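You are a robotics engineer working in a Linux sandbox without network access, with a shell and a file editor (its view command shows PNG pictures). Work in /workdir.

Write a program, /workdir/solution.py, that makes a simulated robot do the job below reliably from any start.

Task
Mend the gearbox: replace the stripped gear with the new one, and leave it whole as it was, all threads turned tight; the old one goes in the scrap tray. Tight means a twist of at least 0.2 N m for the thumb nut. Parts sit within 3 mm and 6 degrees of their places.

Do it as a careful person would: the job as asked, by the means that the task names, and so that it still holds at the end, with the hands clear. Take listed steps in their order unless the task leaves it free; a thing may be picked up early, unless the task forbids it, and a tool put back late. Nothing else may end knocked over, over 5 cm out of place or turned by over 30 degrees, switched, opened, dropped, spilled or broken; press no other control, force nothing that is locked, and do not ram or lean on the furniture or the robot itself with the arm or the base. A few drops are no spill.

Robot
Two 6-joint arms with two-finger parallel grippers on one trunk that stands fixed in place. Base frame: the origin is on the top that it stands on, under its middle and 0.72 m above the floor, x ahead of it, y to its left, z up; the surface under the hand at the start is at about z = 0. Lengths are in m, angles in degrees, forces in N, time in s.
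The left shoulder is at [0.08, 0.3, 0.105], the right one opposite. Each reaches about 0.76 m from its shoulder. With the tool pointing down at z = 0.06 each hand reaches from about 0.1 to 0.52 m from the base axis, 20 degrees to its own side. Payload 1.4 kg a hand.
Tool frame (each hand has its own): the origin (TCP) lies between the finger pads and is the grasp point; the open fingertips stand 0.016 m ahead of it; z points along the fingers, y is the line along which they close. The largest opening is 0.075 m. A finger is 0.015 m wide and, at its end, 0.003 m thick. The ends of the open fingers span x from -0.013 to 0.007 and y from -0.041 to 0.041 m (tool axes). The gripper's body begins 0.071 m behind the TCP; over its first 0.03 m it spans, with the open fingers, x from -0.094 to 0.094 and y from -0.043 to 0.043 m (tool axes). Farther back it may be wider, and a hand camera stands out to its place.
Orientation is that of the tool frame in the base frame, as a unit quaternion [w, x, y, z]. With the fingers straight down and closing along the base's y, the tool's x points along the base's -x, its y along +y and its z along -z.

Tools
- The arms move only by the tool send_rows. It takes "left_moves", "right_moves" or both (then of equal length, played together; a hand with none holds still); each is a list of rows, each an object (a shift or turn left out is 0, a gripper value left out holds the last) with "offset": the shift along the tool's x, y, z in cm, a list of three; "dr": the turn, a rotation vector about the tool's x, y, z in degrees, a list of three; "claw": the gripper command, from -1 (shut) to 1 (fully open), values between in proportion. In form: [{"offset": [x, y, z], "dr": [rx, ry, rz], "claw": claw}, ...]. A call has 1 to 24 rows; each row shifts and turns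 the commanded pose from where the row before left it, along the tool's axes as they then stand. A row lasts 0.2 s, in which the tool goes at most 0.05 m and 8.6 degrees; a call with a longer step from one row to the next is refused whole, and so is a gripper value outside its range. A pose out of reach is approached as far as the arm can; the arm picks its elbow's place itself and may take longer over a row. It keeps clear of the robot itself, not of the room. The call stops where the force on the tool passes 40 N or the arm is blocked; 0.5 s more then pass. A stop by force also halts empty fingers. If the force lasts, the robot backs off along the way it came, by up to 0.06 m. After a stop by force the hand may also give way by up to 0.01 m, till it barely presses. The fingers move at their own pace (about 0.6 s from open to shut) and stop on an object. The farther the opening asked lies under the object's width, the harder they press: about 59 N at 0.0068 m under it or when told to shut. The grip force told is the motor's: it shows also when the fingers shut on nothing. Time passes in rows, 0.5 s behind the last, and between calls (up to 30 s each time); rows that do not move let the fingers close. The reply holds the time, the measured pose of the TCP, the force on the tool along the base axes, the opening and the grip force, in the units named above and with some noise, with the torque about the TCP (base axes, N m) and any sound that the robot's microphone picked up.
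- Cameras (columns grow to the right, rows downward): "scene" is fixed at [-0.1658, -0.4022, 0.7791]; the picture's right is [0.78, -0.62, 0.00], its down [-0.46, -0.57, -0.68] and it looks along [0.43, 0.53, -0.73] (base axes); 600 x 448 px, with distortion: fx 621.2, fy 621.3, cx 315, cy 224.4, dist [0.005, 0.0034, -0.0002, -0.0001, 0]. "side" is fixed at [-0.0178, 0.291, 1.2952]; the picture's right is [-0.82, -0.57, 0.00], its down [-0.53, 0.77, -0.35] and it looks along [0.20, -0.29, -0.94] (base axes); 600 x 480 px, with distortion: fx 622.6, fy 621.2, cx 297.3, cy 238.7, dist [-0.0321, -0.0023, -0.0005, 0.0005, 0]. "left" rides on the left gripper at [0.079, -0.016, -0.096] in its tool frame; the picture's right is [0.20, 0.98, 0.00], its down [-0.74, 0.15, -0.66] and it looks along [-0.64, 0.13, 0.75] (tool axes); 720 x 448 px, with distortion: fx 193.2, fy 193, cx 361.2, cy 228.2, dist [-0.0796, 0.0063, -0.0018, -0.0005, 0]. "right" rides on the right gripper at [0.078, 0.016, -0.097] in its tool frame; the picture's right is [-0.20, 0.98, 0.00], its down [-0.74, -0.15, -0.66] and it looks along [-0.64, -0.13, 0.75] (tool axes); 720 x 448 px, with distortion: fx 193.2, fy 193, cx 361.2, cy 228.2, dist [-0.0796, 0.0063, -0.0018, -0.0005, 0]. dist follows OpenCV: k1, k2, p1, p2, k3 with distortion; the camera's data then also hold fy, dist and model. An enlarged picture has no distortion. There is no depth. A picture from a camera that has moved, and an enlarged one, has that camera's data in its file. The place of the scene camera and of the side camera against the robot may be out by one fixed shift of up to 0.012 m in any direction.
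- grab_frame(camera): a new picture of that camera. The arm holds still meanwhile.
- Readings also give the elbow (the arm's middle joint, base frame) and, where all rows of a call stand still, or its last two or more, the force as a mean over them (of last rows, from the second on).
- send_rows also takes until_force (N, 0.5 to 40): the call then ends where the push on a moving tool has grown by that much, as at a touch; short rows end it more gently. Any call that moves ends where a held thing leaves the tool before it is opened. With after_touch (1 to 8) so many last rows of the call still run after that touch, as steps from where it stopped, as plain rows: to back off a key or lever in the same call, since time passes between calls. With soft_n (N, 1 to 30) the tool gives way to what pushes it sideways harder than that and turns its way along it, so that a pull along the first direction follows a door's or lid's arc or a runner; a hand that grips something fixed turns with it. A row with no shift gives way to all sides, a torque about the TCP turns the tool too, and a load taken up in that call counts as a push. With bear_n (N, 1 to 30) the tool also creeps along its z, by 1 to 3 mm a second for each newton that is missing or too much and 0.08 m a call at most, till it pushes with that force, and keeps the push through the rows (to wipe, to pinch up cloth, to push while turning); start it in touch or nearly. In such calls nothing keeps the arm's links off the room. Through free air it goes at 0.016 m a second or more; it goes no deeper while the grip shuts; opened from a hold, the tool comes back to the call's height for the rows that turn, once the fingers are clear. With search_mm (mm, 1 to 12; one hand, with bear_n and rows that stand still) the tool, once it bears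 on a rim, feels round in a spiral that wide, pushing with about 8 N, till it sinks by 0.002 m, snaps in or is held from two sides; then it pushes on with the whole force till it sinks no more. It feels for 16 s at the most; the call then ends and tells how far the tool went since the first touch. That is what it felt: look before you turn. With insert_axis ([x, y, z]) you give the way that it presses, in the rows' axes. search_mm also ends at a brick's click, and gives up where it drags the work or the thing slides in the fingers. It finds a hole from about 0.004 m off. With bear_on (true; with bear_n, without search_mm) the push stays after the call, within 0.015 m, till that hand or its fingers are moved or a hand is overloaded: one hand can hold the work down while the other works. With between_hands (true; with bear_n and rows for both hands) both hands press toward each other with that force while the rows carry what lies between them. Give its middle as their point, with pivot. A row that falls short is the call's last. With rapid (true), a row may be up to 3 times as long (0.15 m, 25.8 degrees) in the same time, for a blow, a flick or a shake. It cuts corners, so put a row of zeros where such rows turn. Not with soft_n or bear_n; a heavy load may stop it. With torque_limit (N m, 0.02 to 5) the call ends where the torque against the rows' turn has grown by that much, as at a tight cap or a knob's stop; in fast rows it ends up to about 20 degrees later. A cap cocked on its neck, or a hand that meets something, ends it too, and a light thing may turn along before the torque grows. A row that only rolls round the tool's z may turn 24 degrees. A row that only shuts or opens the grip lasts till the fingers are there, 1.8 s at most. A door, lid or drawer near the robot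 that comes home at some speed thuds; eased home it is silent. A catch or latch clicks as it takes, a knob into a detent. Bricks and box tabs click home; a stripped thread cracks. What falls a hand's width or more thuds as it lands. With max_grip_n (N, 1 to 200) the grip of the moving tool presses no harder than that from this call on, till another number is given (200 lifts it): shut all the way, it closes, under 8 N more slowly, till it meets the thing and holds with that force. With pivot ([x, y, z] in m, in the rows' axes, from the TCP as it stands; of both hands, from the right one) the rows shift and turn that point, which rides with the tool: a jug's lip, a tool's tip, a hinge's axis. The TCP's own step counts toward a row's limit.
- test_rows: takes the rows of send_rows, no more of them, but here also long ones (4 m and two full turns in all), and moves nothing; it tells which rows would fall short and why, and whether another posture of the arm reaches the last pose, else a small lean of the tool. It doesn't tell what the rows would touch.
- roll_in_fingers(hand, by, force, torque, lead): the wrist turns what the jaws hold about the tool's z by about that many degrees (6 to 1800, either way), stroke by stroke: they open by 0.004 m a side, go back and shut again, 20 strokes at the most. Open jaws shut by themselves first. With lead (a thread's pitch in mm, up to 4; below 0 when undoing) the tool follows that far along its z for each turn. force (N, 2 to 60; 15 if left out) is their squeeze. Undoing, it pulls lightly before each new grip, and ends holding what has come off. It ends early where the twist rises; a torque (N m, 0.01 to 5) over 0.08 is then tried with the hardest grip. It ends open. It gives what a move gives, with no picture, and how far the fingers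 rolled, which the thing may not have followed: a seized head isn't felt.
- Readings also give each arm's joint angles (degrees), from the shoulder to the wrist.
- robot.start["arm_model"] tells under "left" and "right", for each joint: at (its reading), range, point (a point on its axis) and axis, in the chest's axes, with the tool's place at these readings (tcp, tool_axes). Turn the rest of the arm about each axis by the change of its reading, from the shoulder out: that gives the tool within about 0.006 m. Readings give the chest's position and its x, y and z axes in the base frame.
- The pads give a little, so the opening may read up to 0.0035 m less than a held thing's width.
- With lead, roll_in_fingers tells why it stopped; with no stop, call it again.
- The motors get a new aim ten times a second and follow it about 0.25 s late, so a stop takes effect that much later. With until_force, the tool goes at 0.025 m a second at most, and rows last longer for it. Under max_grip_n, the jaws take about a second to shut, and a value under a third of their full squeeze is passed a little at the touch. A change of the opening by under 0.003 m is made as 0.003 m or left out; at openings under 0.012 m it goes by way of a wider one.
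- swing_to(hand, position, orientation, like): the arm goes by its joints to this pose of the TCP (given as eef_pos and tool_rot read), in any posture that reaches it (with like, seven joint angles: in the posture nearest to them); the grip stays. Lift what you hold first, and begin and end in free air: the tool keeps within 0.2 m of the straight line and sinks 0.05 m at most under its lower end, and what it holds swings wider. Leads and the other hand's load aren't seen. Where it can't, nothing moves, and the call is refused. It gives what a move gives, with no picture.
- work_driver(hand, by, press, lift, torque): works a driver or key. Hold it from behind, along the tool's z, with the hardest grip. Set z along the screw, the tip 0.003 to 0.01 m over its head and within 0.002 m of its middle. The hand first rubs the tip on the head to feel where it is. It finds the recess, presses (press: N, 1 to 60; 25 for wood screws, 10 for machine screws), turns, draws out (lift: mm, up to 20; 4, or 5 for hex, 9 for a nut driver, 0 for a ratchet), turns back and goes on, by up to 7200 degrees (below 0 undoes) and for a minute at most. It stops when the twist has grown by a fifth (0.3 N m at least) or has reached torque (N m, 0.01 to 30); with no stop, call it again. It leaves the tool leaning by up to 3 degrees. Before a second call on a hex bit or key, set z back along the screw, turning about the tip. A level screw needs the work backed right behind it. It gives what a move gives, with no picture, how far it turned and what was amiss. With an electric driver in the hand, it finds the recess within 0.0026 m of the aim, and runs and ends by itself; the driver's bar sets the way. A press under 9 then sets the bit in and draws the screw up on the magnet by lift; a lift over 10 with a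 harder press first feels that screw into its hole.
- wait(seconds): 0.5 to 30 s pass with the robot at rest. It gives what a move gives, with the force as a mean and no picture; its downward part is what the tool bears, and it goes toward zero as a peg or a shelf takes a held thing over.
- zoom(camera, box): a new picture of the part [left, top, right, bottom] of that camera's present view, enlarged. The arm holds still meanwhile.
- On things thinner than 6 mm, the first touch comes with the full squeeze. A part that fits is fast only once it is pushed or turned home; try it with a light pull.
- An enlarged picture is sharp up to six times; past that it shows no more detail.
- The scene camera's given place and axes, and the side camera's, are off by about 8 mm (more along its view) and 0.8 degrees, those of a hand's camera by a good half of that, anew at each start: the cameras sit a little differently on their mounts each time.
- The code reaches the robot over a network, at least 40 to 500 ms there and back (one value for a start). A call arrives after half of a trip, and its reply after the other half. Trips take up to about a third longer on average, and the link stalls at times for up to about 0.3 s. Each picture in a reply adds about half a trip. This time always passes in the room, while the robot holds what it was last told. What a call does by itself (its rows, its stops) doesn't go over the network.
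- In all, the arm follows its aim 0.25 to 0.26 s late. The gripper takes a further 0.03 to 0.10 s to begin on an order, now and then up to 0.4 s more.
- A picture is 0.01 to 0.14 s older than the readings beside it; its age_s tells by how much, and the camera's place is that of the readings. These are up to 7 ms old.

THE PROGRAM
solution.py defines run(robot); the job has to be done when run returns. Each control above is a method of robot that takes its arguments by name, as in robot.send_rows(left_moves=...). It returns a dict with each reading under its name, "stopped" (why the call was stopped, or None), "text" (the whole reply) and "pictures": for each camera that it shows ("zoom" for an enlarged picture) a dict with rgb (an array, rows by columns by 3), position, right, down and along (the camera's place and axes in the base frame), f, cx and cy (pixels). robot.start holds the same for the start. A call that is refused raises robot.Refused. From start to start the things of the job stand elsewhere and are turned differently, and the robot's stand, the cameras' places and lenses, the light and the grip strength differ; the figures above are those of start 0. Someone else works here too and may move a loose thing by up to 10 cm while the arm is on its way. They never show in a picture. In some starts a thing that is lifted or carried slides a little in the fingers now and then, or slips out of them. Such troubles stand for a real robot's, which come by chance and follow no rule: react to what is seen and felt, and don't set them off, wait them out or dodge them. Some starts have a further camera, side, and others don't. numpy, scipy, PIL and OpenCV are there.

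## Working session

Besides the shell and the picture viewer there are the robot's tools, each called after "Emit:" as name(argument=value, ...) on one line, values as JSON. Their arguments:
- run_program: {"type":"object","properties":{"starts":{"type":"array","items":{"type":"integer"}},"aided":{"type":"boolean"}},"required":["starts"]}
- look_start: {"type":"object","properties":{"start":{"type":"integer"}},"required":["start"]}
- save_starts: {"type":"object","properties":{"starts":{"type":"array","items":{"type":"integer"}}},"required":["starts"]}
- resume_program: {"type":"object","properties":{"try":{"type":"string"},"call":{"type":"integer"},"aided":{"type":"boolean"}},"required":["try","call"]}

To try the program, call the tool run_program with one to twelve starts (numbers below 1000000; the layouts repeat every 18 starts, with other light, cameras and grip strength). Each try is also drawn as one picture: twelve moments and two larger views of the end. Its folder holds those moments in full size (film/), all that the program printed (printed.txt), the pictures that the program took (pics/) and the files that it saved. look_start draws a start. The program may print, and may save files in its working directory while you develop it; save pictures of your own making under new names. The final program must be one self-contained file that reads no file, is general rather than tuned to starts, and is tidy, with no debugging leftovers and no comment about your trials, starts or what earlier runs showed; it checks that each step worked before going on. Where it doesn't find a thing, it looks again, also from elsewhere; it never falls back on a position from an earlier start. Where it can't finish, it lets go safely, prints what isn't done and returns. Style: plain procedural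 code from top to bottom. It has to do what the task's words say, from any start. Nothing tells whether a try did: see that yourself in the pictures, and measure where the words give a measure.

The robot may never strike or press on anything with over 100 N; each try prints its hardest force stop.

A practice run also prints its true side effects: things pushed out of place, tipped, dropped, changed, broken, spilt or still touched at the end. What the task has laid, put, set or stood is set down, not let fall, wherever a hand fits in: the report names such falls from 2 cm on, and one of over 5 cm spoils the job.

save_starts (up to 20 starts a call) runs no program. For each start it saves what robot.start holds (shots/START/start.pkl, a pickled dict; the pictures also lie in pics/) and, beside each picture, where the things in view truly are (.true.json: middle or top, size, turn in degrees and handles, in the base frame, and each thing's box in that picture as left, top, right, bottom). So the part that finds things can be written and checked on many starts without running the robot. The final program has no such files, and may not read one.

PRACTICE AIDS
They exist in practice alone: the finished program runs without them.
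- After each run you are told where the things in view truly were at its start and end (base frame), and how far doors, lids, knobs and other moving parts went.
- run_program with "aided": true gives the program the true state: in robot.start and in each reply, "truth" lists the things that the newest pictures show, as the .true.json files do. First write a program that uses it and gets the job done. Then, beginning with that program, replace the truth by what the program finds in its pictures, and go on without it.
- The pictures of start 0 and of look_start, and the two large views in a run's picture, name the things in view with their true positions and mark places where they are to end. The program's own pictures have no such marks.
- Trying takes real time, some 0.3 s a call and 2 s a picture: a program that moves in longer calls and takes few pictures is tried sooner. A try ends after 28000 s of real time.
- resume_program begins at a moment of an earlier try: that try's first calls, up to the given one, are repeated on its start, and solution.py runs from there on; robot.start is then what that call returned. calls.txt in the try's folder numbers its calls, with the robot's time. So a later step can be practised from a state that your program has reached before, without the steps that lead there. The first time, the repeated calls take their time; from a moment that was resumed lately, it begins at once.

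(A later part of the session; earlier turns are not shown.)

```bash
cd /workdir && cat src/g_work.py src/j_main.py
```

```text
# ---------------------------------------------------------------- taking a part and setting it down

PITCH = .001
THREAD = .006


def sight(world, arm, name):
    part = world['parts'][name]
    if part['where'] == 'box':
        check_box(world, arm)
    elif not look_at_part(world, arm, name):
        part['where'] = 'lost'
        raise Setback('the %s is not where it was' % name)


def over_box(world):
    """The tool height at which the fingers pass over all that is on the gearbox."""
    return skin_of(box_shape(world))[:, 2].max() + .03


def reach_for(world, arm, name, grasp):
    """Brings the open fingers round the part."""
    part, kind = world['parts'][name], KINDS[name]
    planned = yaw_of(part_pose(world, name))

    def target(height):
        T = part_pose(world, name)
        return raised(T if name == 'cover' else shift(*T[:3, 3], planned), height) @ grasp

    above = kind['height'] - kind['tip'] + .015
    take_turn(world, arm)
    travel(world, arm, target(above), kind['width'] + .018, over_box(world) * (part['where'] == 'box'), halt=True)
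    for height, tolerance in ((above, .003), (0, .0015)):
        if height == 0:
            go(world, arm, target(0), pace=.05)
        for _ in range(4):
            sight(world, arm, name)
            miss = np.linalg.norm(target(height)[:3, 3] - tool_pose(arm)[:3, 3])
            say('reach', name, height, untwist(inv(target(height)) @ tool_pose(arm)) * UNIT)
            if miss > tolerance:
                go(world, arm, target(height), pace=.08 if height else .05)
            if miss < 2 * tolerance:
                break
        if miss > 2 * tolerance + .002:
            arm['barred'].append(target(0))
            raise Setback('the %s hand does not get to the %s' % (arm['hand'], name))


def grip(world, arm, name):
    """Shuts the fingers on the part."""
    set_jaws(world, arm, 0)
    if abs(arm['opening'] + .001 - KINDS[name]['width']) > .003:
        say('grip', arm['opening'])
        set_jaws(world, arm, KINDS[name]['width'] + .016)
        world['parts'][name].update(T=part_pose(world, name), where='lost')
        raise Setback('the fingers have not closed on the %s' % name)


def now_held(world, arm, name):
    part = world['parts'][name]
    part['in hand'] = inv(tool_pose(arm)) @ part_pose(world, name)
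    part['where'], arm['holds'] = 'hand', name


def check_hand(world, arm):
    if not look_in_hand(world, arm):
        raise Setback('the %s is not seen in the fingers' % arm['holds'])


def swing_round(world, arm, name, start, end, climb=0., force=0., step=7 * DEG, **options):
    """Turns the tool about the nut's axis."""
    sync(world, arm)
    shares = np.linspace(0, 1, 2 + int(abs(end - start) / step))
    goals = [raised(over_nut(world, name, start + (end - start) * share), climb * share) for share in shares]
    q = inverse(arm, goals, margin=DEG / 2)[0]
    return play(world, arm, commands_for(arm, q + giving(arm, q, force)), **options)


def tool_yaw(arm):
    away = tool_pose(arm)[:2, 3] - arm['point'][0, :2]
    bearing = np.arctan2(away[1], away[0])
    return bearing + wrap(yaw_of(tool_pose(arm) @ inv(pointing_down(0, 0, 0))) - bearing)


def reach_for_nut(world, arm, name, yaw):
    reach_for(world, arm, name, inv(part_pose(world, name)) @ over_nut(world, name, yaw))


def regrip_nut(world, arm, name, yaw):
    """Opens, swings round to yaw and takes the nut anew."""
    set_jaws(world, arm, .038)
    swing_round(world, arm, name, tool_yaw(arm), yaw, step=21 * DEG, rapid=True)
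    box_may_have_moved(world, .001)
    if not look_at_seat(world, arm, name):
        check_box(world, arm)
    say('regrip', untwist(inv(over_nut(world, name, yaw)) @ tool_pose(arm)) * UNIT)
    if np.linalg.norm(over_nut(world, name, yaw)[:3, 3] - tool_pose(arm)[:3, 3]) > .0015:
        go(world, arm, over_nut(world, name, yaw), pace=.05)
    grip(world, arm, name)


def unscrew(world, arm, name):
    """Turns the nut up its thread, and ends holding it free."""
    part = world['parts'][name]
    low, high = stroke_of(world, arm, name)
    say('stroke', low / DEG, high / DEG)
    reach_for_nut(world, arm, name, low)
    climb = PITCH * (high - low) / (2 * np.pi)
    for _ in range(int(2 * THREAD / climb)):
        regrip_nut(world, arm, name, low)
        swing_round(world, arm, name, low, high, climb)
        part['rise'] = min(THREAD, part['rise'] + climb)
        if part['rise'] > THREAD - .001:
            before = tool_pose(arm)
            now_held(world, arm, name)
            glide(world, arm, raised(aim_of(arm), .005), pace=.03)
            say('pull', (tool_pose(arm)[2, 3] - before[2, 3]) * 1000, arm['force'])
            if tool_pose(arm)[2, 3] - before[2, 3] > .003:
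                return
            part['where'], arm['holds'] = 'box', None
            glide(world, arm, over_nut(world, name, high), pace=.03)
    raise Setback('the %s does not come off' % name)


def over_seat(world, arm, spin, height):
    """The tool pose that holds the part this high over its seat, turned by spin."""
    name = arm['holds']
    return seat_pose(world, name) @ shift(z=height, yaw=spin) @ inv(world['parts'][name]['in hand'])


def off_seat(world, arm):
    """The held part's pose against its seat."""
    name = arm['holds']
    return inv(seat_pose(world, name)) @ tool_pose(arm) @ world['parts'][name]['in hand']


def draw_off(world, arm):
    """Draws the held part up and clear of the gearbox; where it catches, it is let down a little and shifted."""
    name = arm['holds']
    clear = KINDS[name]['entry'] - KINDS[name]['seat'][2, 3] + .006
    spin, aside, pull = yaw_of(off_seat(world, arm)), np.zeros(3), .011
    for _ in range(24):
        height = off_seat(world, arm)[2, 3]
        if height > clear - .002:
            return
        glide(world, arm, shift(*aside) @ over_seat(world, arm, spin, min(height + pull, clear + .004)), pace=.03)
        reached = off_seat(world, arm)[2, 3]
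        say('draw', name, pull, untwist(shift(yaw=-spin) @ off_seat(world, arm)) * UNIT, arm['force'])
        if reached > height + .0025:
            pull = .011
        elif reached < .003 and name in SNAPPING:
            pull = min(pull + .004, .03)
        else:
            box_may_have_moved(world, .001)
            look_at_box(world, arm, widen=name != 'cover')
            miss = seat_pose(world, name)[:3, :2] @ off_seat(world, arm)[:2, 3]
            aside = .5 * aside - .001 * miss / np.linalg.norm(miss)
            say('CAUGHT', name, miss * 1000)
            glide(world, arm, shift(*aside) @ over_seat(world, arm, spin, max(0, reached - .006)), pace=.03)
    raise Setback('the %s does not come off' % name)


def take(world, arm, name, grasp):
    """Grips the part and lifts it clear."""
    part, kind = world['parts'][name], KINDS[name]
    from_box = part['where'] == 'box'
    if from_box and name in NUTS:
        unscrew(world, arm, name)
    else:
        reach_for(world, arm, name, grasp)
        grip(world, arm, name)
        now_held(world, arm, name)
    if from_box:
        draw_off(world, arm)
        box_may_have_moved(world, .001)
    else:
        glide(world, arm, raised(tool_pose(arm), .022), pace=.04)
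    check_hand(world, arm)
    if from_box and name == 'spool':
        part['spin'] += yaw_of(inv(seat_pose(world, name)) @ tool_pose(arm) @ part['in hand'])


def carry_to(world, arm, goal, height):
    """Carries the held part to this height over goal; gives goal, turned as it suits the arm."""
    goal = plan_put(world, arm, goal)
    travel(world, arm, raised(goal, height) @ inv(world['parts'][arm['holds']]['in hand']))
    return goal


def set_down(world, arm, goal):
    """Lowers the held part until it stands, and lets go of it."""
    name = arm['holds']
    part, kind = world['parts'][name], KINDS[name]
    goal = carry_to(world, arm, goal, .018)
    look_in_hand(world, arm)
    T = goal @ inv(part['in hand'])
    go(world, arm, raised(T, .008), pace=.05)
    for depth in (.003, .007, .011, .015):
        glide(world, arm, raised(T, -depth), pace=.025)
        say('down', depth, (tool_pose(arm)[2, 3] - T[2, 3]) * 1000, arm['force'])
        if tool_pose(arm)[2, 3] - (T[2, 3] - depth) > .0035:
            break
    T = tool_pose(arm)
    stands = T @ part['in hand']
    if stands[2, 3] > goal[2, 3] + .008:
        world['free'] &= np.linalg.norm(GRID - goal[:2, 3], axis=2) > .04
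        raise Setback('something is under the %s' % name)
    part['where'], part['T'], arm['holds'] = 'table', shift(*stands[:3, 3], yaw_of(stands)), None
    glide(world, arm, T, pace=.05)
    set_jaws(world, arm, kind['width'] + .018)
    go(world, arm, raised(T, kind['height'] - kind['tip'] + .018), pace=.08)
    sight(world, arm, name)


def put_in_tray(world, arm):
    carry_to(world, arm, world['tray'], .05)
    seen = search(world, [take_view(world, arm)], 'tray', .55)
    if seen and np.linalg.norm(seen[0][:2, 3] - world['tray'][:2, 3]) < .025:
        world['tray'] = seen[0]
        return set_down(world, arm, raised(world['tray'], .004))
    find_tray(world)
    raise Setback('the tray is not where it was')


# ---------------------------------------------------------------- the job

STRIP = ('spool', 'motor', 'collar') + NUTS + ('cover', 'spacer', 'blue gear')
BUILD = ('new gear', 'blue gear', 'spacer', 'cover') + NUTS + ('collar', 'motor', 'spool')
STEPS = [(name, 'table') for name in STRIP] + [('stripped gear', 'tray')] + [(name, 'box') for name in BUILD]


def has_arrived(world, name, place):
    part = world['parts'][name]
    if place == 'box':
        return part['home']
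    if place == 'tray' and part['where'] == 'table':
        return (np.abs(apply(inv(world['tray']), part['T'][:3, 3])[:2]) < [.045, .025]).all()
    return part['where'] == 'table'


def park(world, name, onward=None):
    cost, arm, grasp, spot = plan_parking(world, name, onward)
    if cost > 2 * HOPELESS:
        raise Unfinished('no hand can take the %s to a free place' % name)
    say('PARK', name, arm['hand'], cost, spot[:2, 3] * 1000, tilt_of(grasp @ inv(pointing_down(0, 0, 0))) / DEG)
    take(world, arm, name, grasp)
    set_down(world, arm, spot)


def advance(world, name, place):
    """One move of a part toward its place; where no arm can do it alone, it goes by way of the table."""
    part = world['parts'][name]
    if place == 'table':
        return park(world, name)
    goal = seat_pose(world, name) if place == 'box' else raised(world['tray'], .004)
    cost, arm, grasp = plan_move(world, name, part_pose(world, name), goal)
    say('MOVE', name, place, arm['hand'], cost, tilt_of(grasp @ inv(pointing_down(0, 0, 0))) / DEG)
    if cost > HOPELESS or cost > 22 and name not in NUTS and plan_parking(world, name, goal)[0] < cost:
        return park(world, name, goal)
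    if name in NUTS and part['where'] == 'box':
        reach_for_nut(world, arm, name, stroke_of(world, arm, name)[1])
        screw_down(world, arm, name)
        return check_seat(world, arm, name)
    if name == 'spool':
        read_shaft(world, arm)
    take(world, arm, name, grasp)
    put_in_box(world, arm) if place == 'box' else put_in_tray(world, arm)


def back_off(world):
    """Lifts each hand straight up, an empty one with its fingers open."""
    for arm in world['arms'].values():
        if arm['holds'] and np.linalg.norm(off_seat(world, arm)[:2, 3]) < .008:
            draw_off(world, arm)
        T = tool_pose(arm)
        if T[2, 3] < .16:
            if not arm['holds']:
                set_jaws(world, arm, min(.075, arm['opening'] + .012))
            height = np.clip(T[2, 3] + .05, 0, .16)
            lost_aim(arm)
            glide(world, arm, raised(T, height - T[2, 3]), pace=.05)


def empty_hands(world):
    """Stands whatever a hand holds on a free place of the table."""
    for arm in world['arms'].values():
        name = arm['holds']
        if name:
            part = world['parts'][name]
            part['T'] = tool_pose(arm) @ part['in hand']
            spots = [(cost + end_costs(world, arm, name, plan_put(world, arm, T), [inv(part['in hand'])])[0], T)
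                     for cost, T in free_spots(world, name, [arm['hand']])]
            if not spots:
                raise Unfinished('there is no free place for the %s' % name)
            set_down(world, arm, min(spots, key=lambda spot: spot[0])[1])


def bring(world, name, place):
    """Works on one part until it is in its place, taking stock after each setback."""
    trouble = None
    for _ in range(10):
        try:
            if trouble:
                back_off(world)
            if world['gearbox'] == 'lost':
                find_box(world)
            empty_hands(world)
            if world['parts'][name]['where'] == 'lost':
                find_part(world, name)
            if has_arrived(world, name, place):
                return
            advance(world, name, place)
            trouble = None
        except Setback as setback:
            trouble = setback
            say('SETBACK', setback)
    raise Unfinished(trouble or 'the %s does not stay in its place' % name)


def keep_room_for_cover(world):
    bare = dict(world, parts={name: part for name, part in world['parts'].items() if name not in STRIP[:5]})
    world['kept for cover'] = plan_parking(bare, 'cover')[3]


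def withdraw(world):
    """Leaves both hands empty, open and clear of the work."""
    for action in (back_off, empty_hands):
        try:
            action(world)
        except (Setback, Unfinished) as trouble:
            print('While letting go:', trouble)
    for arm in world['arms'].values():
        try:
            travel(world, arm, rest_pose(arm), None if arm['holds'] else .075, .17)
        except Setback as trouble:
            print('While withdrawing:', trouble)


def run(robot):
    world = new_world(robot)
    steps = list(STEPS)
    try:
        survey(world)
        if world['parts']['new gear']['where'] == 'lost':
            find_part(world, 'new gear')
        keep_room_for_cover(world)
        while steps:
            bring(world, *steps[0])
            if steps.pop(0)[0] == 'cover':
                world['kept for cover'] = None
        print('The gearbox is mended, and the stripped gear lies in the scrap tray.')
    except (Setback, Unfinished, robot.Refused) as trouble:
        print('Stopped: %s. Not done: %s.' % (trouble, ', '.join('%s to the %s' % step for step in steps)))
    withdraw(world)
```

```bash
cd /workdir && cat src/h_fit.py; cat dev/debug.py dev/full.py dev/res.py dev/r2.py; cat build.sh; cat show.py
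```

```text
# ---------------------------------------------------------------- fitting a part into the gearbox

def line_up(world, arm, spin, height):
    """Holds the part squarely over its seat. The cover hides the gearbox, which is first seen from beside it."""
    cover = arm['holds'] == 'cover'
    if cover:
        T = over_seat(world, arm, spin, height + .006)
        aside = box_pose(world)[:3, 1] * np.sign(box_pose(world)[:2, 1] @ (arm['point'][0, :2] - T[:2, 3]))
        travel(world, arm, shift(*.04 * aside) @ T)
        check_box(world, arm)
    travel(world, arm, over_seat(world, arm, spin, height + .003))
    check_hand(world, arm)
    for attempt in range(6):
        look_at_box(world, arm, widen=False) if cover else check_box(world, arm)
        miss = untwist(shift(yaw=-spin) @ off_seat(world, arm))
        say('line up', arm['holds'], miss * UNIT)
        if np.linalg.norm(miss[:2]) < .0008 and np.linalg.norm(miss[3:]) < (.5 if cover else 1.2) * DEG or attempt == 5:
            return
        settle(world, arm, over_seat(world, arm, spin, height))


def bear_down(world, arm, spins, force, tremor=0.):
    """Pushes the held part down where it is, while turning it through these spins."""
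    sync(world, arm)
    height = off_seat(world, arm)[2, 3]
    route = pushing(arm, [over_seat(world, arm, spin, height) for spin in spins], force)
    if tremor:
        route = route + quiver(tremor, len(route) - 1)
    play(world, arm, route, lead=not tremor)
    say('bear', np.max(force), untwist(off_seat(world, arm)) * UNIT, arm['force'])


def lower_to(world, arm, spin, end):
    """Lowers the held part step by step; gives the height over its seat at which it stopped."""
    for _ in range(12):
        aim = max(end, off_seat(world, arm)[2, 3] - .01)
        glide(world, arm, over_seat(world, arm, spin, aim), pace=.02)
        height = off_seat(world, arm)[2, 3]
        say('lower', aim * 1000, untwist(shift(yaw=-spin) @ off_seat(world, arm)) * UNIT, arm['force'])
        if aim == end or height - aim > .004:
            break
    return height


def feel_for_mesh(world, arm, spin, swing):
    """Lifts the part off what it rests on, sets it down turned by swing and turns it back under a light push."""
    height = off_seat(world, arm)[2, 3]
    glide(world, arm, over_seat(world, arm, spin, height + .003), over_seat(world, arm, spin + swing, height + .003),
          over_seat(world, arm, spin + swing, height - .004), pace=.025)
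    bear_down(world, arm, spin + swing * np.linspace(1, 0, 10), 4., .3 * DEG)


def aim_anew(world, arm, spin):
    """Lifts the part just off what it rests on, and centres it there."""
    height = off_seat(world, arm)[2, 3] + .005
    glide(world, arm, over_seat(world, arm, spin, height), pace=.03)
    for _ in range(3):
        settle(world, arm, over_seat(world, arm, spin, height), DEG, 10)
        check_box(world, arm)
        if np.linalg.norm(off_seat(world, arm)[:2, 3]) < .001:
            return


def slide_on(world, arm, spin, end=0.):
    """Brings the held part over its pin or into its hole, and down to the height end."""
    name = arm['holds']
    entry = KINDS[name]['entry'] - KINDS[name]['seat'][2, 3]
    near = end + (.004 if name in SNAPPING else .002)
    for _ in range(4):
        line_up(world, arm, spin, entry + .005)
        height = lower_to(world, arm, spin, end - .003)
        turned, shaken = spin, False
        for swing, nudge in np.array([(8, 0), (-16, 1.5), (23, -1.5), (-11, 0), (15, 3), (-8, -3), (12, 0)]) * DEG:
            if height < near or height > entry - .002:
                break
            shaken = name == 'cover' or height < near + .0022 and not shaken
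            if shaken:
                bear_down(world, arm, [turned] * 10, 6., .5 * DEG)
            elif name != 'motor' or height > .0078:
                feel_for_mesh(world, arm, spin, swing)
            if name == 'motor' and not shaken and off_seat(world, arm)[2, 3] > near:
                turned = spin + nudge
                aim_anew(world, arm, turned)
            height = lower_to(world, arm, turned, end - .003)
        if height < near:
            return turned
        draw_off(world, arm)
    raise Setback('the %s does not go on' % name)


def press_home(world, arm, spin):
    """Pushes ever harder till the part snaps in; tells whether that was heard."""
    world['heard'], force = '', 2
    while force < 30 and 'snap' not in world['heard']:
        bear_down(world, arm, [spin] * 6, np.linspace(force, force + 4, 6))
        force += 4
    bear_down(world, arm, [spin] * 4, np.linspace(force, 2, 4))
    return 'snap' in world['heard']


def let_go(world, arm, rise=0.):
    name = arm['holds']
    world['parts'][name].update(where='box', rise=rise)
    arm['holds'] = None
    glide(world, arm, tool_pose(arm), pace=.05)
    set_jaws(world, arm, KINDS[name]['width'] + .012)


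def check_seat(world, arm, name):
    """Draws the open fingers off the part, and marks it as home if it is seen down on its seat."""
    part, kind = world['parts'][name], KINDS[name]
    set_jaws(world, arm, kind['width'] + .016)
    go(world, arm, raised(aim_of(arm), kind['height'] - kind['tip'] + .014), pace=.06)
    box_may_have_moved(world, .001)
    if not look_at_seat(world, arm, name):
        part.update(T=part_pose(world, name), where='lost')
        raise Setback('the %s is not seen on its seat' % name)
    part['home'] = part['rise'] < .0018
    part['rise'] *= not part['home']


def screw_down(world, arm, name):
    """Runs the nut down its thread in long strokes, then tightens it in short ones that feel the twist."""
    part = world['parts'][name]
    low, high = stroke_of(world, arm, name)
    say('stroke', low / DEG, high / DEG)
    idle, twists, yaw = [.07], [], low
    for _ in range(60 + int(50 / (high - low))):
        if yaw - low < 16 * DEG:
            regrip_nut(world, arm, name, high)
            yaw, box_yaw = high, world['state'][26]
        free = 2 * np.pi * (part['rise'] - .0006) / PITCH
        snug = bool(twists) and max(twists[-2:]) > .1
        step = min(yaw - low, max(free, 3 * DEG if snug else 14 * DEG))
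        sink = PITCH * step / (2 * np.pi)
        stopped = False
        if step > 15 * DEG:
            swing_round(world, arm, name, yaw, yaw - DEG, force=3.)
            stopped = swing_round(world, arm, name, yaw - DEG, yaw - step, -sink, 3., torque_limit=.3)
            idle += [] if stopped else [arm['torque'][2]]
        else:
            swing_round(world, arm, name, yaw, yaw - step, -sink, 3.)
            twists.append(arm['torque'][2] - np.median(idle))
        say('turned', step / DEG, (tool_yaw(arm) - yaw + step) / DEG, arm['torque'][2], stopped, twists[-1:])
        part['rise'] -= sink
        yaw = low if stopped else yaw - step
        if snug and step < 4 * DEG:
            box_may_have_moved(world, .002)
            dragged = not look_at_box(world, arm) or abs(wrap(world['state'][26] - box_yaw)) > 2.5 * DEG
            if np.mean(twists[-2:]) > (.26 if dragged else .38) or len(twists) > 7 and np.median(twists[-8:]) > .28:
                glide(world, arm, tool_pose(arm))
                return
            if dragged:
                break
    raise Setback('the %s is not tight' % name)


def put_in_box(world, arm):
    name = arm['holds']
    if name in NUTS:
        start = over_nut(world, name, stroke_of(world, arm, name)[1])
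        slide_on(world, arm, yaw_of(inv(seat_pose(world, name)) @ start @ world['parts'][name]['in hand']), THREAD)
        let_go(world, arm, THREAD - .0005)
        screw_down(world, arm, name)
        return check_seat(world, arm, name)
    spin = yaw_of(inv(seat_pose(world, name)) @ plan_put(world, arm, seat_pose(world, name)))
    if name == 'blue gear':
        spin -= wrap(spin + world['parts'][name]['spin'], 12 * DEG)
    spin = slide_on(world, arm, spin)
    if name in SNAPPING:
        if not press_home(world, arm, spin):
            check_box(world, arm)
            check_hand(world, arm)
            if off_seat(world, arm)[2, 3] > .001:
                raise Setback('the %s does not snap in' % name)
    else:
        bear_down(world, arm, [spin] * 8, 5., .3 * DEG)
    world['parts'][name]['spin'] += spin - wrap(spin, 90 * DEG) * (name == 'motor')
    let_go(world, arm)
    check_seat(world, arm, name)


def read_shaft(world, arm):
    """Sets the spool's turn to that of the output shaft's flats."""
    part = world['parts']['spool']
    take_turn(world, arm)
    away = seat_pose(world, 'spool')[:2, 3] - arm['point'][0, :2]
    for swivel in (0, .6, -.6):
        T = pointing_down(*seat_pose(world, 'spool')[:2, 3], over_box(world), np.arctan2(away[1], away[0]) + swivel)
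        travel(world, arm, T, .06)
        check_box(world, arm)
        flats = shaft_turn(world, arm)
        say('shaft', flats, part['spin'])
        if flats is not None:
            part['spin'] += wrap(flats - part['spin'], 60 * DEG)
            return


# ======== development hooks
import pickle, time, os
from PIL import Image
np.set_printoptions(precision=2, suppress=True, linewidth=200)
UNIT = np.array([1000] * 3 + [1 / DEG] * 3)
DBG = {'n': 0, 'log': [], 'time': 0, 'pics': 0, 'text': ''}


def say(*a):
    with open('trace.txt', 'a') as f:
        print('[%d %.0fs]' % (DBG['n'], DBG['time']), *a, file=f)


def spy(robot, first=0):
    DBG['n'] = first

    class Spy:
        Refused = robot.Refused
        start = robot.start

        def __getattr__(self, name):
            def method(**k):
                DBG['n'] += 1
                try:
                    r = getattr(robot, name)(**k)
                except robot.Refused as e:
                    say('REFUSED', name, e)
                    raise
                DBG['time'] = r.get('time', DBG['time'])
                DBG['text'] = r['text']
                extra = [l for l in r['text'].split('\n') if not l.startswith((' ', 'time', 'left_', 'right_', 'chest', 'taken', 'left joints', 'right joints'))]
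                if r['stopped'] or any(extra) and name not in ('zoom', 'grab_frame'):
                    say(name, (r['stopped'] or '')[:110], '|'.join(extra)[:300])
                for p in r.get('pictures', {}).values():
                    p['n'] = DBG['n']
                    p['file'] = 'p%04d.png' % DBG['n']
                    Image.fromarray(p['rgb']).save(p['file'], compress_level=1)
                DBG['log'].append({'n': DBG['n'], 'call': name, 'args': k, 'reply': {a: b for a, b in r.items() if a not in ('pictures', 'text')}})
                return r
            return method
    return Spy()


def lean(pic):
    return {k: v for k, v in pic.items() if k not in ('rgb', 'tones', 'grain', 'colours')}


_find_shape = find_shape


def find_shape(pic, shape, guesses, others, spread, span):
    import sys
    fit = _find_shape(pic, shape, guesses, others, spread, span)
    f = sys._getframe(1)
    who = f.f_code.co_name
    if who in ('fit_part', '<listcomp>') and (who == 'fit_part' or f.f_back.f_code.co_name == 'fit_part') or DBG.get('quiet'):
        return fit
    note_fit(who, pic, shape, fit, guesses)
    return fit


_fit_part = fit_part


def fit_part(pic, name, guess, *a, **k):
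    import sys
    fit = _fit_part(pic, name, guess, *a, **k)
    f = sys._getframe(1)
    f = f.f_back if f.f_code.co_name == '<listcomp>' else f
    if not DBG.get('quiet'):
        note_fit(f.f_code.co_name + ':' + name, pic, KINDS[name]['body'] + KINDS[name]['detail'], fit, [guess])
    return fit


def note_fit(who, pic, shape, fit, guesses):
    w = DBG.get('world')
    if 'n' in pic:
        say('  fit', who, 'p%d' % pic['n'], 'share %.2f good %d' % (fit['share'], fit['good']), untwist(inv(guesses[0]) @ fit['T']) * UNIT)
        DBG['log'].append({'n': DBG['n'], 'fit': who, 'shape': [f for f in shape], 'pic': lean(pic), 'T': fit['T'], 'guess': guesses[0], 'share': fit['share'], 'info': fit['info'],
                           'inbox': [n for n, p in w['parts'].items() if p['where'] == 'box'] if w else [],
                           'arms': {h: {k: (v.copy() if hasattr(v, 'copy') else v) for k, v in a.items() if k in ('q', 'offset', 'mount', 'opening', 'holds', 'sent')} for h, a in w['arms'].items()} if w else {},
                           'inhand': {n: p['in hand'].copy() for n, p in w['parts'].items() if p['where'] == 'hand'} if w else {},
                           'box': box_pose(w) if w else None})


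def checkpoint(world, tag=''):
    say('CHECKPOINT', tag)
    pickle.dump({k: v for k, v in world.items() if k != 'robot'}, open('ck%d.pkl' % DBG['n'], 'wb'))


def restore(robot, folder, n):
    world = pickle.load(open('/workdir/runs/%s/ck%d.pkl' % (folder, n), 'rb'))
    world['robot'] = spy(robot, n)
    DBG['world'] = world
    for a in world["arms"].values(): a.setdefault("lead", np.zeros(6)); a.setdefault("barred", [])
    return world


def snap(world, point, half=.07, camera='scene'):
    p = world['first'][camera]
    c = apply(inv(camera_pose(p)), point)
    u = project(p, c)
    h = half * p['f'] / c[2]
    world['robot'].zoom(camera=camera, box=[int(u[0] - h), int(u[1] - h * .75), int(u[0] + h), int(u[1] + h * .75)])
    say('  snap', camera)


def dump():
    pickle.dump(DBG['log'], open('log.pkl', 'wb'))


_bring, _run, _new_world = bring, run, new_world


def bring(world, name, place):
    say('=====', name, place)
    checkpoint(world, '%s %s' % (name, place))
    _bring(world, name, place)


def new_world(robot):
    DBG['world'] = _new_world(robot)
    return DBG['world']


def run(robot):
    try:
        _run(spy(robot))
    except Exception:
        import traceback; say(traceback.format_exc())
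    finally:
        dump()


def resume_world(robot):
    """Finds the checkpoint that matches the readings of robot.start."""
    import glob
    best = None
    for folder, n in CANDIDATES:
        w = pickle.load(open('/workdir/runs/%s/ck%d.pkl' % (folder, n), 'rb'))
        e = sum(np.abs(np.radians(robot.start[h + '_joint angles'])[JOINTS] - a['q']).max() for h, a in w['arms'].items()) if 'left_joint angles' in robot.start else \
            np.linalg.norm([np.linalg.norm(tool_at(a, a['q'])[:3, 3] - (camera_pose(p) @ inv(a['mount']))[:3, 3]) for p in robot.start['pictures'].values() for a in w['arms'].values()], -np.inf)
        if best is None or e < best[0]:
            best = (e, folder, n)
    w = restore(robot, *best[1:])
    say('RESUMED', best)
    return w

CANDIDATES = [('032_start72', 929)]


def run(robot):
    try:
        world = resume_world(robot)
        world['parts']['motor']['spin'] = 0
        for a in world['arms'].values(): a['bias'] *= 0
        cost, arm, grasp = plan_move(world, 'motor', part_pose(world, 'motor'), seat_pose(world, 'motor'))
        take(world, arm, 'motor', grasp)
        spin = yaw_of(inv(seat_pose(world, 'motor')) @ plan_put(world, arm, seat_pose(world, 'motor')))
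        for a in (15, 9, -12, 20):
            slide_on(world, arm, spin)
            say('ROUND', a)
            glide(world, arm, over_seat(world, arm, spin, .011), pace=.03)
            glide(world, arm, over_seat(world, arm, spin + 4 * DEG, .011), over_seat(world, arm, spin + 4 * DEG, .004), pace=.03)
            bear_down(world, arm, spin + np.linspace(4, a + 2 * np.sign(a), 8) * DEG, 2.)
            glide(world, arm, over_seat(world, arm, spin + a * DEG, .016), pace=.03)
            look_at_box(world, arm)
            say('PHASE', [t['yaw'] for t in DBG['log'][-2]['reply']['truth'] if t['name'] in ('blue gear', 'gearbox base')] if 'reply' in DBG['log'][-2] else '')
            glide(world, arm, over_seat(world, arm, spin, .016), pace=.03)
            draw_off(world, arm)
        put_in_box(world, arm)
    except Exception:
        import traceback; say(traceback.format_exc())
    finally:
        dump()
#!/bin/bash
# build.sh [dev files...]
cd /workdir; cat src/*.py "$@" > solution.py; python3 -m py_compile solution.py
"""show.py run n... : overlays of logged fits (with the current models)"""
import sys,glob,pickle
exec(''.join(open(f).read() for f in sorted(glob.glob('/workdir/src/*.py'))))
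from PIL import Image
np.set_printoptions(precision=2,suppress=True,linewidth=200)
UNIT=np.array([1000]*3+[1/DEG]*3)
def rundir(r): return glob.glob('/workdir/runs/%s*'%r)[0]
def fits(r):
    d=rundir(r); out=[]
    for e in pickle.load(open(d+'/log.pkl','rb')):
        if 'fit' in e: e['dir']=d; out.append(e)
    return out
def getpic(e):
    p=dict(e['pic']); p['rgb']=np.array(Image.open(e['dir']+'/'+p['file'])); return p
def shape_of(e):
    if 'shape' in e: return e['shape']
    if ':' in e['fit']:
        k=KINDS[e['fit'].split(':')[1]]; return k['body']+k['detail']
    s=list(BASE)
    for n in e['inbox']: s+=seated(KINDS[n]['body'],KINDS[n]['seat'])
    return s
def overlay(pic,items,others=[],k=1,gamma=1):
    im=cv2.resize(pic['rgb'],None,fx=k,fy=k,interpolation=cv2.INTER_CUBIC).copy()
    im=(255*(im/255.)**gamma).astype(np.uint8)
    for (shape,T),c in zip(items,[(255,0,255),(0,255,255),(255,255,0),(0,255,0)]*3):
        for u in seen_edges(pic,shape,T,others)[1]: cv2.circle(im,tuple(np.round(((u+.5)*k-.5)*16).astype(int).tolist()),14,c,-1,cv2.LINE_AA,4)
    return im
def sheet(ims,cols,fn='/workdir/v/m.png',scale=1):
    W=max(i.shape[1] for i in ims);H=max(i.shape[0] for i in ims); rows=(len(ims)+cols-1)//cols
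    M=np.zeros((H*rows,W*cols,3),np.uint8)
    for k,i in enumerate(ims): M[(k//cols)*H:(k//cols)*H+i.shape[0],(k%cols)*W:(k%cols)*W+i.shape[1]]=i
    if scale!=1: M=cv2.resize(M,None,fx=scale,fy=scale,interpolation=cv2.INTER_AREA)
    Image.fromarray(M).save(fn)
def rectify(pic,T,mode,x,half,lo,hi,k=10,z=0,grid=5):
    """T part->camera. mode 'side': plane through axis facing the camera; 'top': plane z"""
    eye=inv(T)[:3,3]; a=np.arctan2(eye[1],eye[0]-x*MM); s=np.array([-np.sin(a),np.cos(a),0])
    U,V=np.meshgrid((np.arange(2*half*k)+.5)/k-half,hi-(np.arange((hi-lo)*k)+.5)/k)
    P=(np.array([x,0,0])+U[...,None]*s+V[...,None]*np.array([0,0,1.])) if mode=='side' else np.dstack([U+x,V,0*U+z])
    uv=project(pic,apply(T,P*MM)).astype(np.float32)
    im=cv2.remap(pic['rgb'],uv[...,0],uv[...,1],cv2.INTER_CUBIC)
    im=(255*(im/255.)**.65).astype(np.uint8); g=im.copy()
    for v in range(int(np.ceil(lo/grid))*grid,hi,grid):
        cv2.line(g,(0,(hi-v)*k),(2*half*k,(hi-v)*k),(0,255,255),1); cv2.putText(im,str(v),(0,(hi-v)*k-1),0,.4,(255,0,255),1);cv2.putText(g,str(v),(0,(hi-v)*k-1),0,.4,(255,0,255),1)
    for u in range(-(half//grid)*grid,half,grid):
        cv2.line(g,((u+half)*k,0),((u+half)*k,(hi-lo)*k),(0,255,255) if u else (255,0,0),1)
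    return cv2.addWeighted(im,.75,g,.25,0)
if __name__=='__main__':
    F=fits(sys.argv[1]); ims=[]
    for n in sys.argv[2:]:
        es=[e for e in F if e['pic']['n']==int(n)]
        if es:
            last={e['fit']:e for e in es}
            ims.append(overlay(getpic(es[0]),[(shape_of(e),e['T']) for e in last.values()],gamma=.8))
        else: ims.append(np.array(Image.open(rundir(sys.argv[1])+'/p%04d.png'%int(n))))
        cv2.putText(ims[-1],n,(3,14),0,.5,(255,255,255),1)
    sheet(ims,2 if len(ims)>1 else 1)
```

```bash
cd /workdir && ls runs | tail -30 && du -sh runs && df -h /workdir | tail -1 && for d in runs/036_* runs/032_* runs/028_*; do echo $d; grep "fit locate_camera" $d/trace.txt | cut -c1-130; done | head -120
```

```text
028_start57
028_start68
028_start69
029_start1
029_start2
030_start1
031_start1
032_start72
032_start73
032_start74
032_start77
032_start78
032_start79
032_start80
032_start81
032_start82
032_start83
032_start84
032_start85
033_start72
034_start72
035_start72
036_start86
036_start87
036_start88
036_start89
036_start90
036_start91
036_start92
036_start93
6.2G	runs
/dev/vda        252G  7.7G   74G  10% /
runs/036_start86
[4 4s]   fit locate_camera p4 share 0.91 good 134 [-5.36  0.92  8.38  0.11  0.35  0.04]
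[6 6s]   fit locate_camera p6 share 0.85 good 125 [-0.12  0.08  0.68 -0.1   0.11  0.02]
[10 12s]   fit locate_camera p10 share 0.89 good 126 [ 7.67 -0.34 -9.16  0.53  0.18 -0.57]
[12 14s]   fit locate_camera p12 share 0.83 good 120 [ 0.14  0.01  0.11  0.08  0.06 -0.09]
runs/036_start87
[4 5s]   fit locate_camera p4 share 0.48 good 71 [-9.69  1.62  4.14 -0.44  0.15  0.23]
[6 7s]   fit locate_camera p6 share 0.85 good 125 [-2.42 -0.56  5.95  0.62 -0.09 -0.25]
[9 10s]   fit locate_camera p9 share 0.42 good 60 [-2.23 -5.41 -4.66  0.17 -0.34 -0.2 ]
[11 12s]   fit locate_camera p11 share 0.47 good 69 [-8.4   6.25 10.94 -0.72  0.45  0.16]
[14 16s]   fit locate_camera p14 share 0.56 good 82 [-9.59  1.62  4.05 -0.48  0.14  0.27]
[16 18s]   fit locate_camera p16 share 0.80 good 115 [-2.2  -0.61  5.63  0.67 -0.12 -0.18]
[20 23s]   fit locate_camera p20 share 0.89 good 131 [ 1.98  0.62 -6.22  0.34 -0.03 -0.02]
[22 25s]   fit locate_camera p22 share 0.77 good 114 [0.21 0.12 0.08 0.14 0.01 0.04]
runs/036_start88
[4 4s]   fit locate_camera p4 share 0.90 good 133 [-7.37  3.53  7.41  0.03  0.04  0.24]
[6 6s]   fit locate_camera p6 share 0.83 good 99 [ 0.33 -0.03 -0.27 -0.07 -0.11  0.02]
[10 10s]   fit locate_camera p10 share 0.90 good 133 [-3.64 -2.2   5.78 -0.02 -0.03  0.04]
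[12 11s]   fit locate_camera p12 share 0.79 good 100 [ 0.05  0.05  0.24  0.15 -0.12  0.04]
runs/036_start89
[4 4s]   fit locate_camera p4 share 0.87 good 126 [ 5.16 -4.34 -3.96 -0.08  0.21  0.23]
[6 6s]   fit locate_camera p6 share 0.85 good 123 [ 0.2   0.01 -0.09  0.01 -0.    0.04]
[10 10s]   fit locate_camera p10 share 0.90 good 132 [-3.46 -2.11  0.42 -0.23  0.17  0.17]
[12 12s]   fit locate_camera p12 share 0.77 good 105 [ 0.01  0.03  0.46  0.12  0.08 -0.11]
runs/036_start90
[4 5s]   fit locate_camera p4 share 0.90 good 133 [-3.77  1.47 -0.08 -0.12 -0.37  0.04]
[6 7s]   fit locate_camera p6 share 0.79 good 105 [-0.15  0.12  0.67 -0.18 -0.15 -0.05]
[10 12s]   fit locate_camera p10 share 0.91 good 134 [-0.51 -0.3  -0.77 -0.3  -0.18  0.01]
[12 14s]   fit locate_camera p12 share 0.78 good 102 [ 0.16  0.03 -0.05  0.01 -0.14 -0.13]
runs/036_start91
[4 4s]   fit locate_camera p4 share 0.92 good 135 [-4.8   4.57  1.3   0.17 -0.23 -0.11]
[6 6s]   fit locate_camera p6 share 0.83 good 99 [ 0.2  -0.08 -0.24 -0.1  -0.17  0.03]
[10 10s]   fit locate_camera p10 share 0.86 good 127 [-5.9   0.01 -1.33  0.34  0.15 -0.29]
[12 12s]   fit locate_camera p12 share 0.87 good 128 [-0.02 -0.02  0.74 -0.    0.13 -0.15]
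runs/036_start92
[4 5s]   fit locate_camera p4 share 0.90 good 132 [-4.48  6.43 -4.38  0.    0.07 -0.04]
[6 7s]   fit locate_camera p6 share 0.83 good 95 [ 0.46 -0.18 -0.41 -0.14 -0.14  0.  ]
[10 12s]   fit locate_camera p10 share 0.91 good 134 [-2.65 -5.52  0.31  0.03  0.25 -0.03]
[12 14s]   fit locate_camera p12 share 0.84 good 98 [ 0.47  0.25 -0.5   0.14 -0.05  0.  ]
runs/036_start93
[4 4s]   fit locate_camera p4 share 0.92 good 134 [-5.28 -3.96 -3.13  0.21 -0.06 -0.15]
[6 6s]   fit locate_camera p6 share 0.86 good 124 [ 0.39 -0.11 -0.37 -0.1  -0.12 -0.1 ]
[10 11s]   fit locate_camera p10 share 0.90 good 133 [-2.85  2.65  3.85 -0.4   0.15  0.05]
[12 13s]   fit locate_camera p12 share 0.87 good 128 [ 0.63  0.12 -0.65 -0.04 -0.08 -0.09]
runs/032_start72
[4 4s]   fit locate_camera p4 share 0.89 good 132 [ 1.77  0.28  3.95 -0.01  0.12 -0.01]
[6 6s]   fit locate_camera p6 share 0.84 good 125 [ 0.07 -0.01  0.14 -0.16 -0.04 -0.05]
[10 10s]   fit locate_camera p10 share 0.88 good 130 [ 3.54  0.5  -1.01  0.05 -0.41 -0.01]
[12 11s]   fit locate_camera p12 share 0.85 good 125 [ 0.38  0.16 -0.42  0.07 -0.24 -0.02]
runs/032_start73
[4 4s]   fit locate_camera p4 share 0.92 good 136 [-6.49 -0.23  2.6  -0.29 -0.1   0.1 ]
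[6 6s]   fit locate_camera p6 share 0.87 good 129 [ 0.55 -0.09 -0.42 -0.15 -0.08 -0.02]
[10 10s]   fit locate_camera p10 share 0.90 good 133 [-2.58  2.68  1.95  0.22  0.23 -0.15]
[12 12s]   fit locate_camera p12 share 0.85 good 125 [ 0.4   0.14 -0.24  0.05  0.03 -0.02]
runs/032_start74
[4 4s]   fit locate_camera p4 share 0.89 good 132 [-4.47 -1.95 -0.28 -0.25  0.21  0.22]
[6 6s]   fit locate_camera p6 share 0.84 good 124 [ 0.58 -0.08 -0.55 -0.07 -0.11  0.  ]
[10 11s]   fit locate_camera p10 share 0.91 good 135 [-6.01  2.93  3.61  0.65  0.2  -0.68]
[12 13s]   fit locate_camera p12 share 0.88 good 130 [ 0.44  0.01 -0.38 -0.03  0.   -0.16]
runs/032_start77
[4 4s]   fit locate_camera p4 share 0.91 good 135 [-2.8  -0.46 -0.37  0.05  0.09  0.12]
[6 6s]   fit locate_camera p6 share 0.84 good 124 [-0.24  0.13  0.73 -0.11  0.02  0.  ]
[10 11s]   fit locate_camera p10 share 0.90 good 133 [-4.14  0.75 -4.37  0.09 -0.06 -0.24]
[12 12s]   fit locate_camera p12 share 0.83 good 121 [-0.23 -0.08  0.72  0.04 -0.09 -0.05]
runs/032_start78
[4 5s]   fit locate_camera p4 share 0.91 good 134 [-0.46  2.83 -3.13  0.13  0.31 -0.21]
[6 8s]   fit locate_camera p6 share 0.80 good 103 [ 0.37 -0.17 -0.31 -0.2  -0.02  0.03]
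[10 13s]   fit locate_camera p10 share 0.88 good 129 [ 2.66 -7.4   4.11  0.28  0.23 -0.26]
[12 16s]   fit locate_camera p12 share 0.83 good 92 [ 0.6   0.26 -0.63  0.14 -0.01 -0.04]
runs/032_start79
[4 4s]   fit locate_camera p4 share 0.90 good 133 [-2.69  4.68  6.56 -0.2   0.1  -0.06]
[6 5s]   fit locate_camera p6 share 0.83 good 101 [ 0.16 -0.1  -0.06 -0.18 -0.12  0.  ]
[10 9s]   fit locate_camera p10 share 0.90 good 127 [  3.37  -1.28 -11.66  -0.12   0.1   -0.12]
[12 11s]   fit locate_camera p12 share 0.76 good 100 [ 0.24  0.04 -0.02  0.04 -0.05 -0.17]
runs/032_start80
[4 4s]   fit locate_camera p4 share 0.91 good 134 [-2.91 -0.67 -0.72 -0.31 -0.08  0.38]
[6 6s]   fit locate_camera p6 share 0.84 good 124 [ 0.53 -0.   -0.44 -0.07 -0.11  0.08]
[10 10s]   fit locate_camera p10 share 0.86 good 127 [ 3.63 -2.27 -0.32  0.37  0.72 -0.13]
[12 12s]   fit locate_camera p12 share 0.75 good 100 [ 0.25  0.17 -0.06  0.17  0.13 -0.1 ]
runs/032_start81
[4 4s]   fit locate_camera p4 share 0.90 good 131 [ 3.62  1.18 -3.73  0.02  0.16  0.09]
[6 6s]   fit locate_camera p6 share 0.81 good 118 [ 0.28 -0.01 -0.1  -0.17 -0.07 -0.06]
[10 11s]   fit locate_camera p10 share 0.88 good 128 [-1.94  3.1  -3.44  0.23 -0.01 -0.19]
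[12 13s]   fit locate_camera p12 share 0.84 good 123 [ 0.45  0.13 -0.41  0.02 -0.17  0.  ]
runs/032_start82
[4 4s]   fit locate_camera p4 share 0.90 good 133 [-3.43  1.05  4.3  -0.09 -0.02 -0.17]
[6 6s]   fit locate_camera p6 share 0.84 good 123 [ 0.23 -0.11 -0.01 -0.29 -0.06 -0.18]
[10 10s]   fit locate_camera p10 share 0.92 good 136 [-3.91 -1.43  2.01  0.32  0.17 -0.15]
[12 12s]   fit locate_camera p12 share 0.79 good 106 [ 0.24  0.11 -0.05  0.14 -0.06 -0.04]
runs/032_start83
[4 4s]   fit locate_camera p4 share 0.91 good 134 [-2.48  0.58  0.26  0.46  0.39 -0.31]
[6 5s]   fit locate_camera p6 share 0.85 good 125 [ 0.47 -0.12 -0.31 -0.2   0.02 -0.12]
[10 9s]   fit locate_camera p10 share 0.91 good 134 [ 1.07 -0.37 -1.73 -0.16 -0.02  0.06]
[12 11s]   fit locate_camera p12 share 0.83 good 122 [ 0.37  0.1  -0.34  0.12 -0.1   0.01]
runs/032_start84
[4 5s]   fit locate_camera p4 share 0.91 good 134 [-1.43  1.24 -4.48 -0.37  0.1   0.17]
[6 7s]   fit locate_camera p6 share 0.84 good 124 [-0.12  0.05  0.6  -0.2   0.02 -0.07]
[10 12s]   fit locate_camera p10 share 0.92 good 134 [-1.6  -4.46 -4.13  0.38 -0.27 -0.14]
[12 14s]   fit locate_camera p12 share 0.81 good 99 [ 0.43  0.23 -0.57  0.11 -0.21 -0.04]
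runs/032_start85
[4 4s]   fit locate_camera p4 share 0.91 good 134 [-3.    1.95 -0.94 -0.26 -0.03  0.09]
[6 5s]   fit locate_camera p6 share 0.83 good 123 [-0.18  0.05  0.6  -0.21 -0.03 -0.08]
[10 9s]   fit locate_camera p10 share 0.86 good 124 [-0.12  4.56 -6.48 -0.02 -0.18  0.1 ]
[12 11s]   fit locate_camera p12 share 0.81 good 115 [ 0.49  0.09 -0.44  0.01 -0.26 -0.01]
runs/028_start57
[4 4s]   fit locate_camera p4 share 0.89 good 129 [ 2.03 -3.28 -7.52 -0.2   0.15 -0.01]
[6 6s]   fit locate_camera p6 share 0.84 good 121 [ 0.24 -0.09 -0.07 -0.19 -0.05 -0.12]
[10 11s]   fit locate_camera p10 share 0.89 good 130 [ 3.47  2.09 -5.5   0.03 -0.11 -0.16]
[12 13s]   fit locate_camera p12 share 0.85 good 125 [ 0.43  0.08 -0.4  -0.02 -0.16 -0.08]
runs/028_start68
[4 4s]   fit locate_camera p4 share 0.90 good 131 [ 5.4  -2.9  -4.31  0.45  0.02  0.06]
[6 6s]   fit locate_camera p6 share 0.84 good 123 [ 0.55  0.   -0.57  0.09 -0.08  0.2 ]
[10 10s]   fit locate_camera p10 share 0.92 good 132 [-0.23  6.43 -4.02 -0.04  0.03  0.12]
[12 12s]   fit locate_camera p12 share 0.88 good 125 [ 0.28  0.12 -0.21  0.12 -0.05  0.07]
runs/028_start69
[4 4s]   fit locate_camera p4 share 0.92 good 135 [-6.43  2.36 -6.41  0.17 -0.09 -0.11]
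[6 5s]   fit locate_camera p6 share 0.78 good 97 [ 0.33 -0.07 -0.16 -0.18 -0.14 -0.07]
[10 9s]   fit locate_camera p10 share 0.88 good 129 [ 3.98  1.89 -3.08  0.18 -0.18  0.1 ]
[12 10s]   fit locate_camera p12 share 0.79 good 116 [ 0.28  0.17 -0.13  0.12 -0.05  0.02]
```

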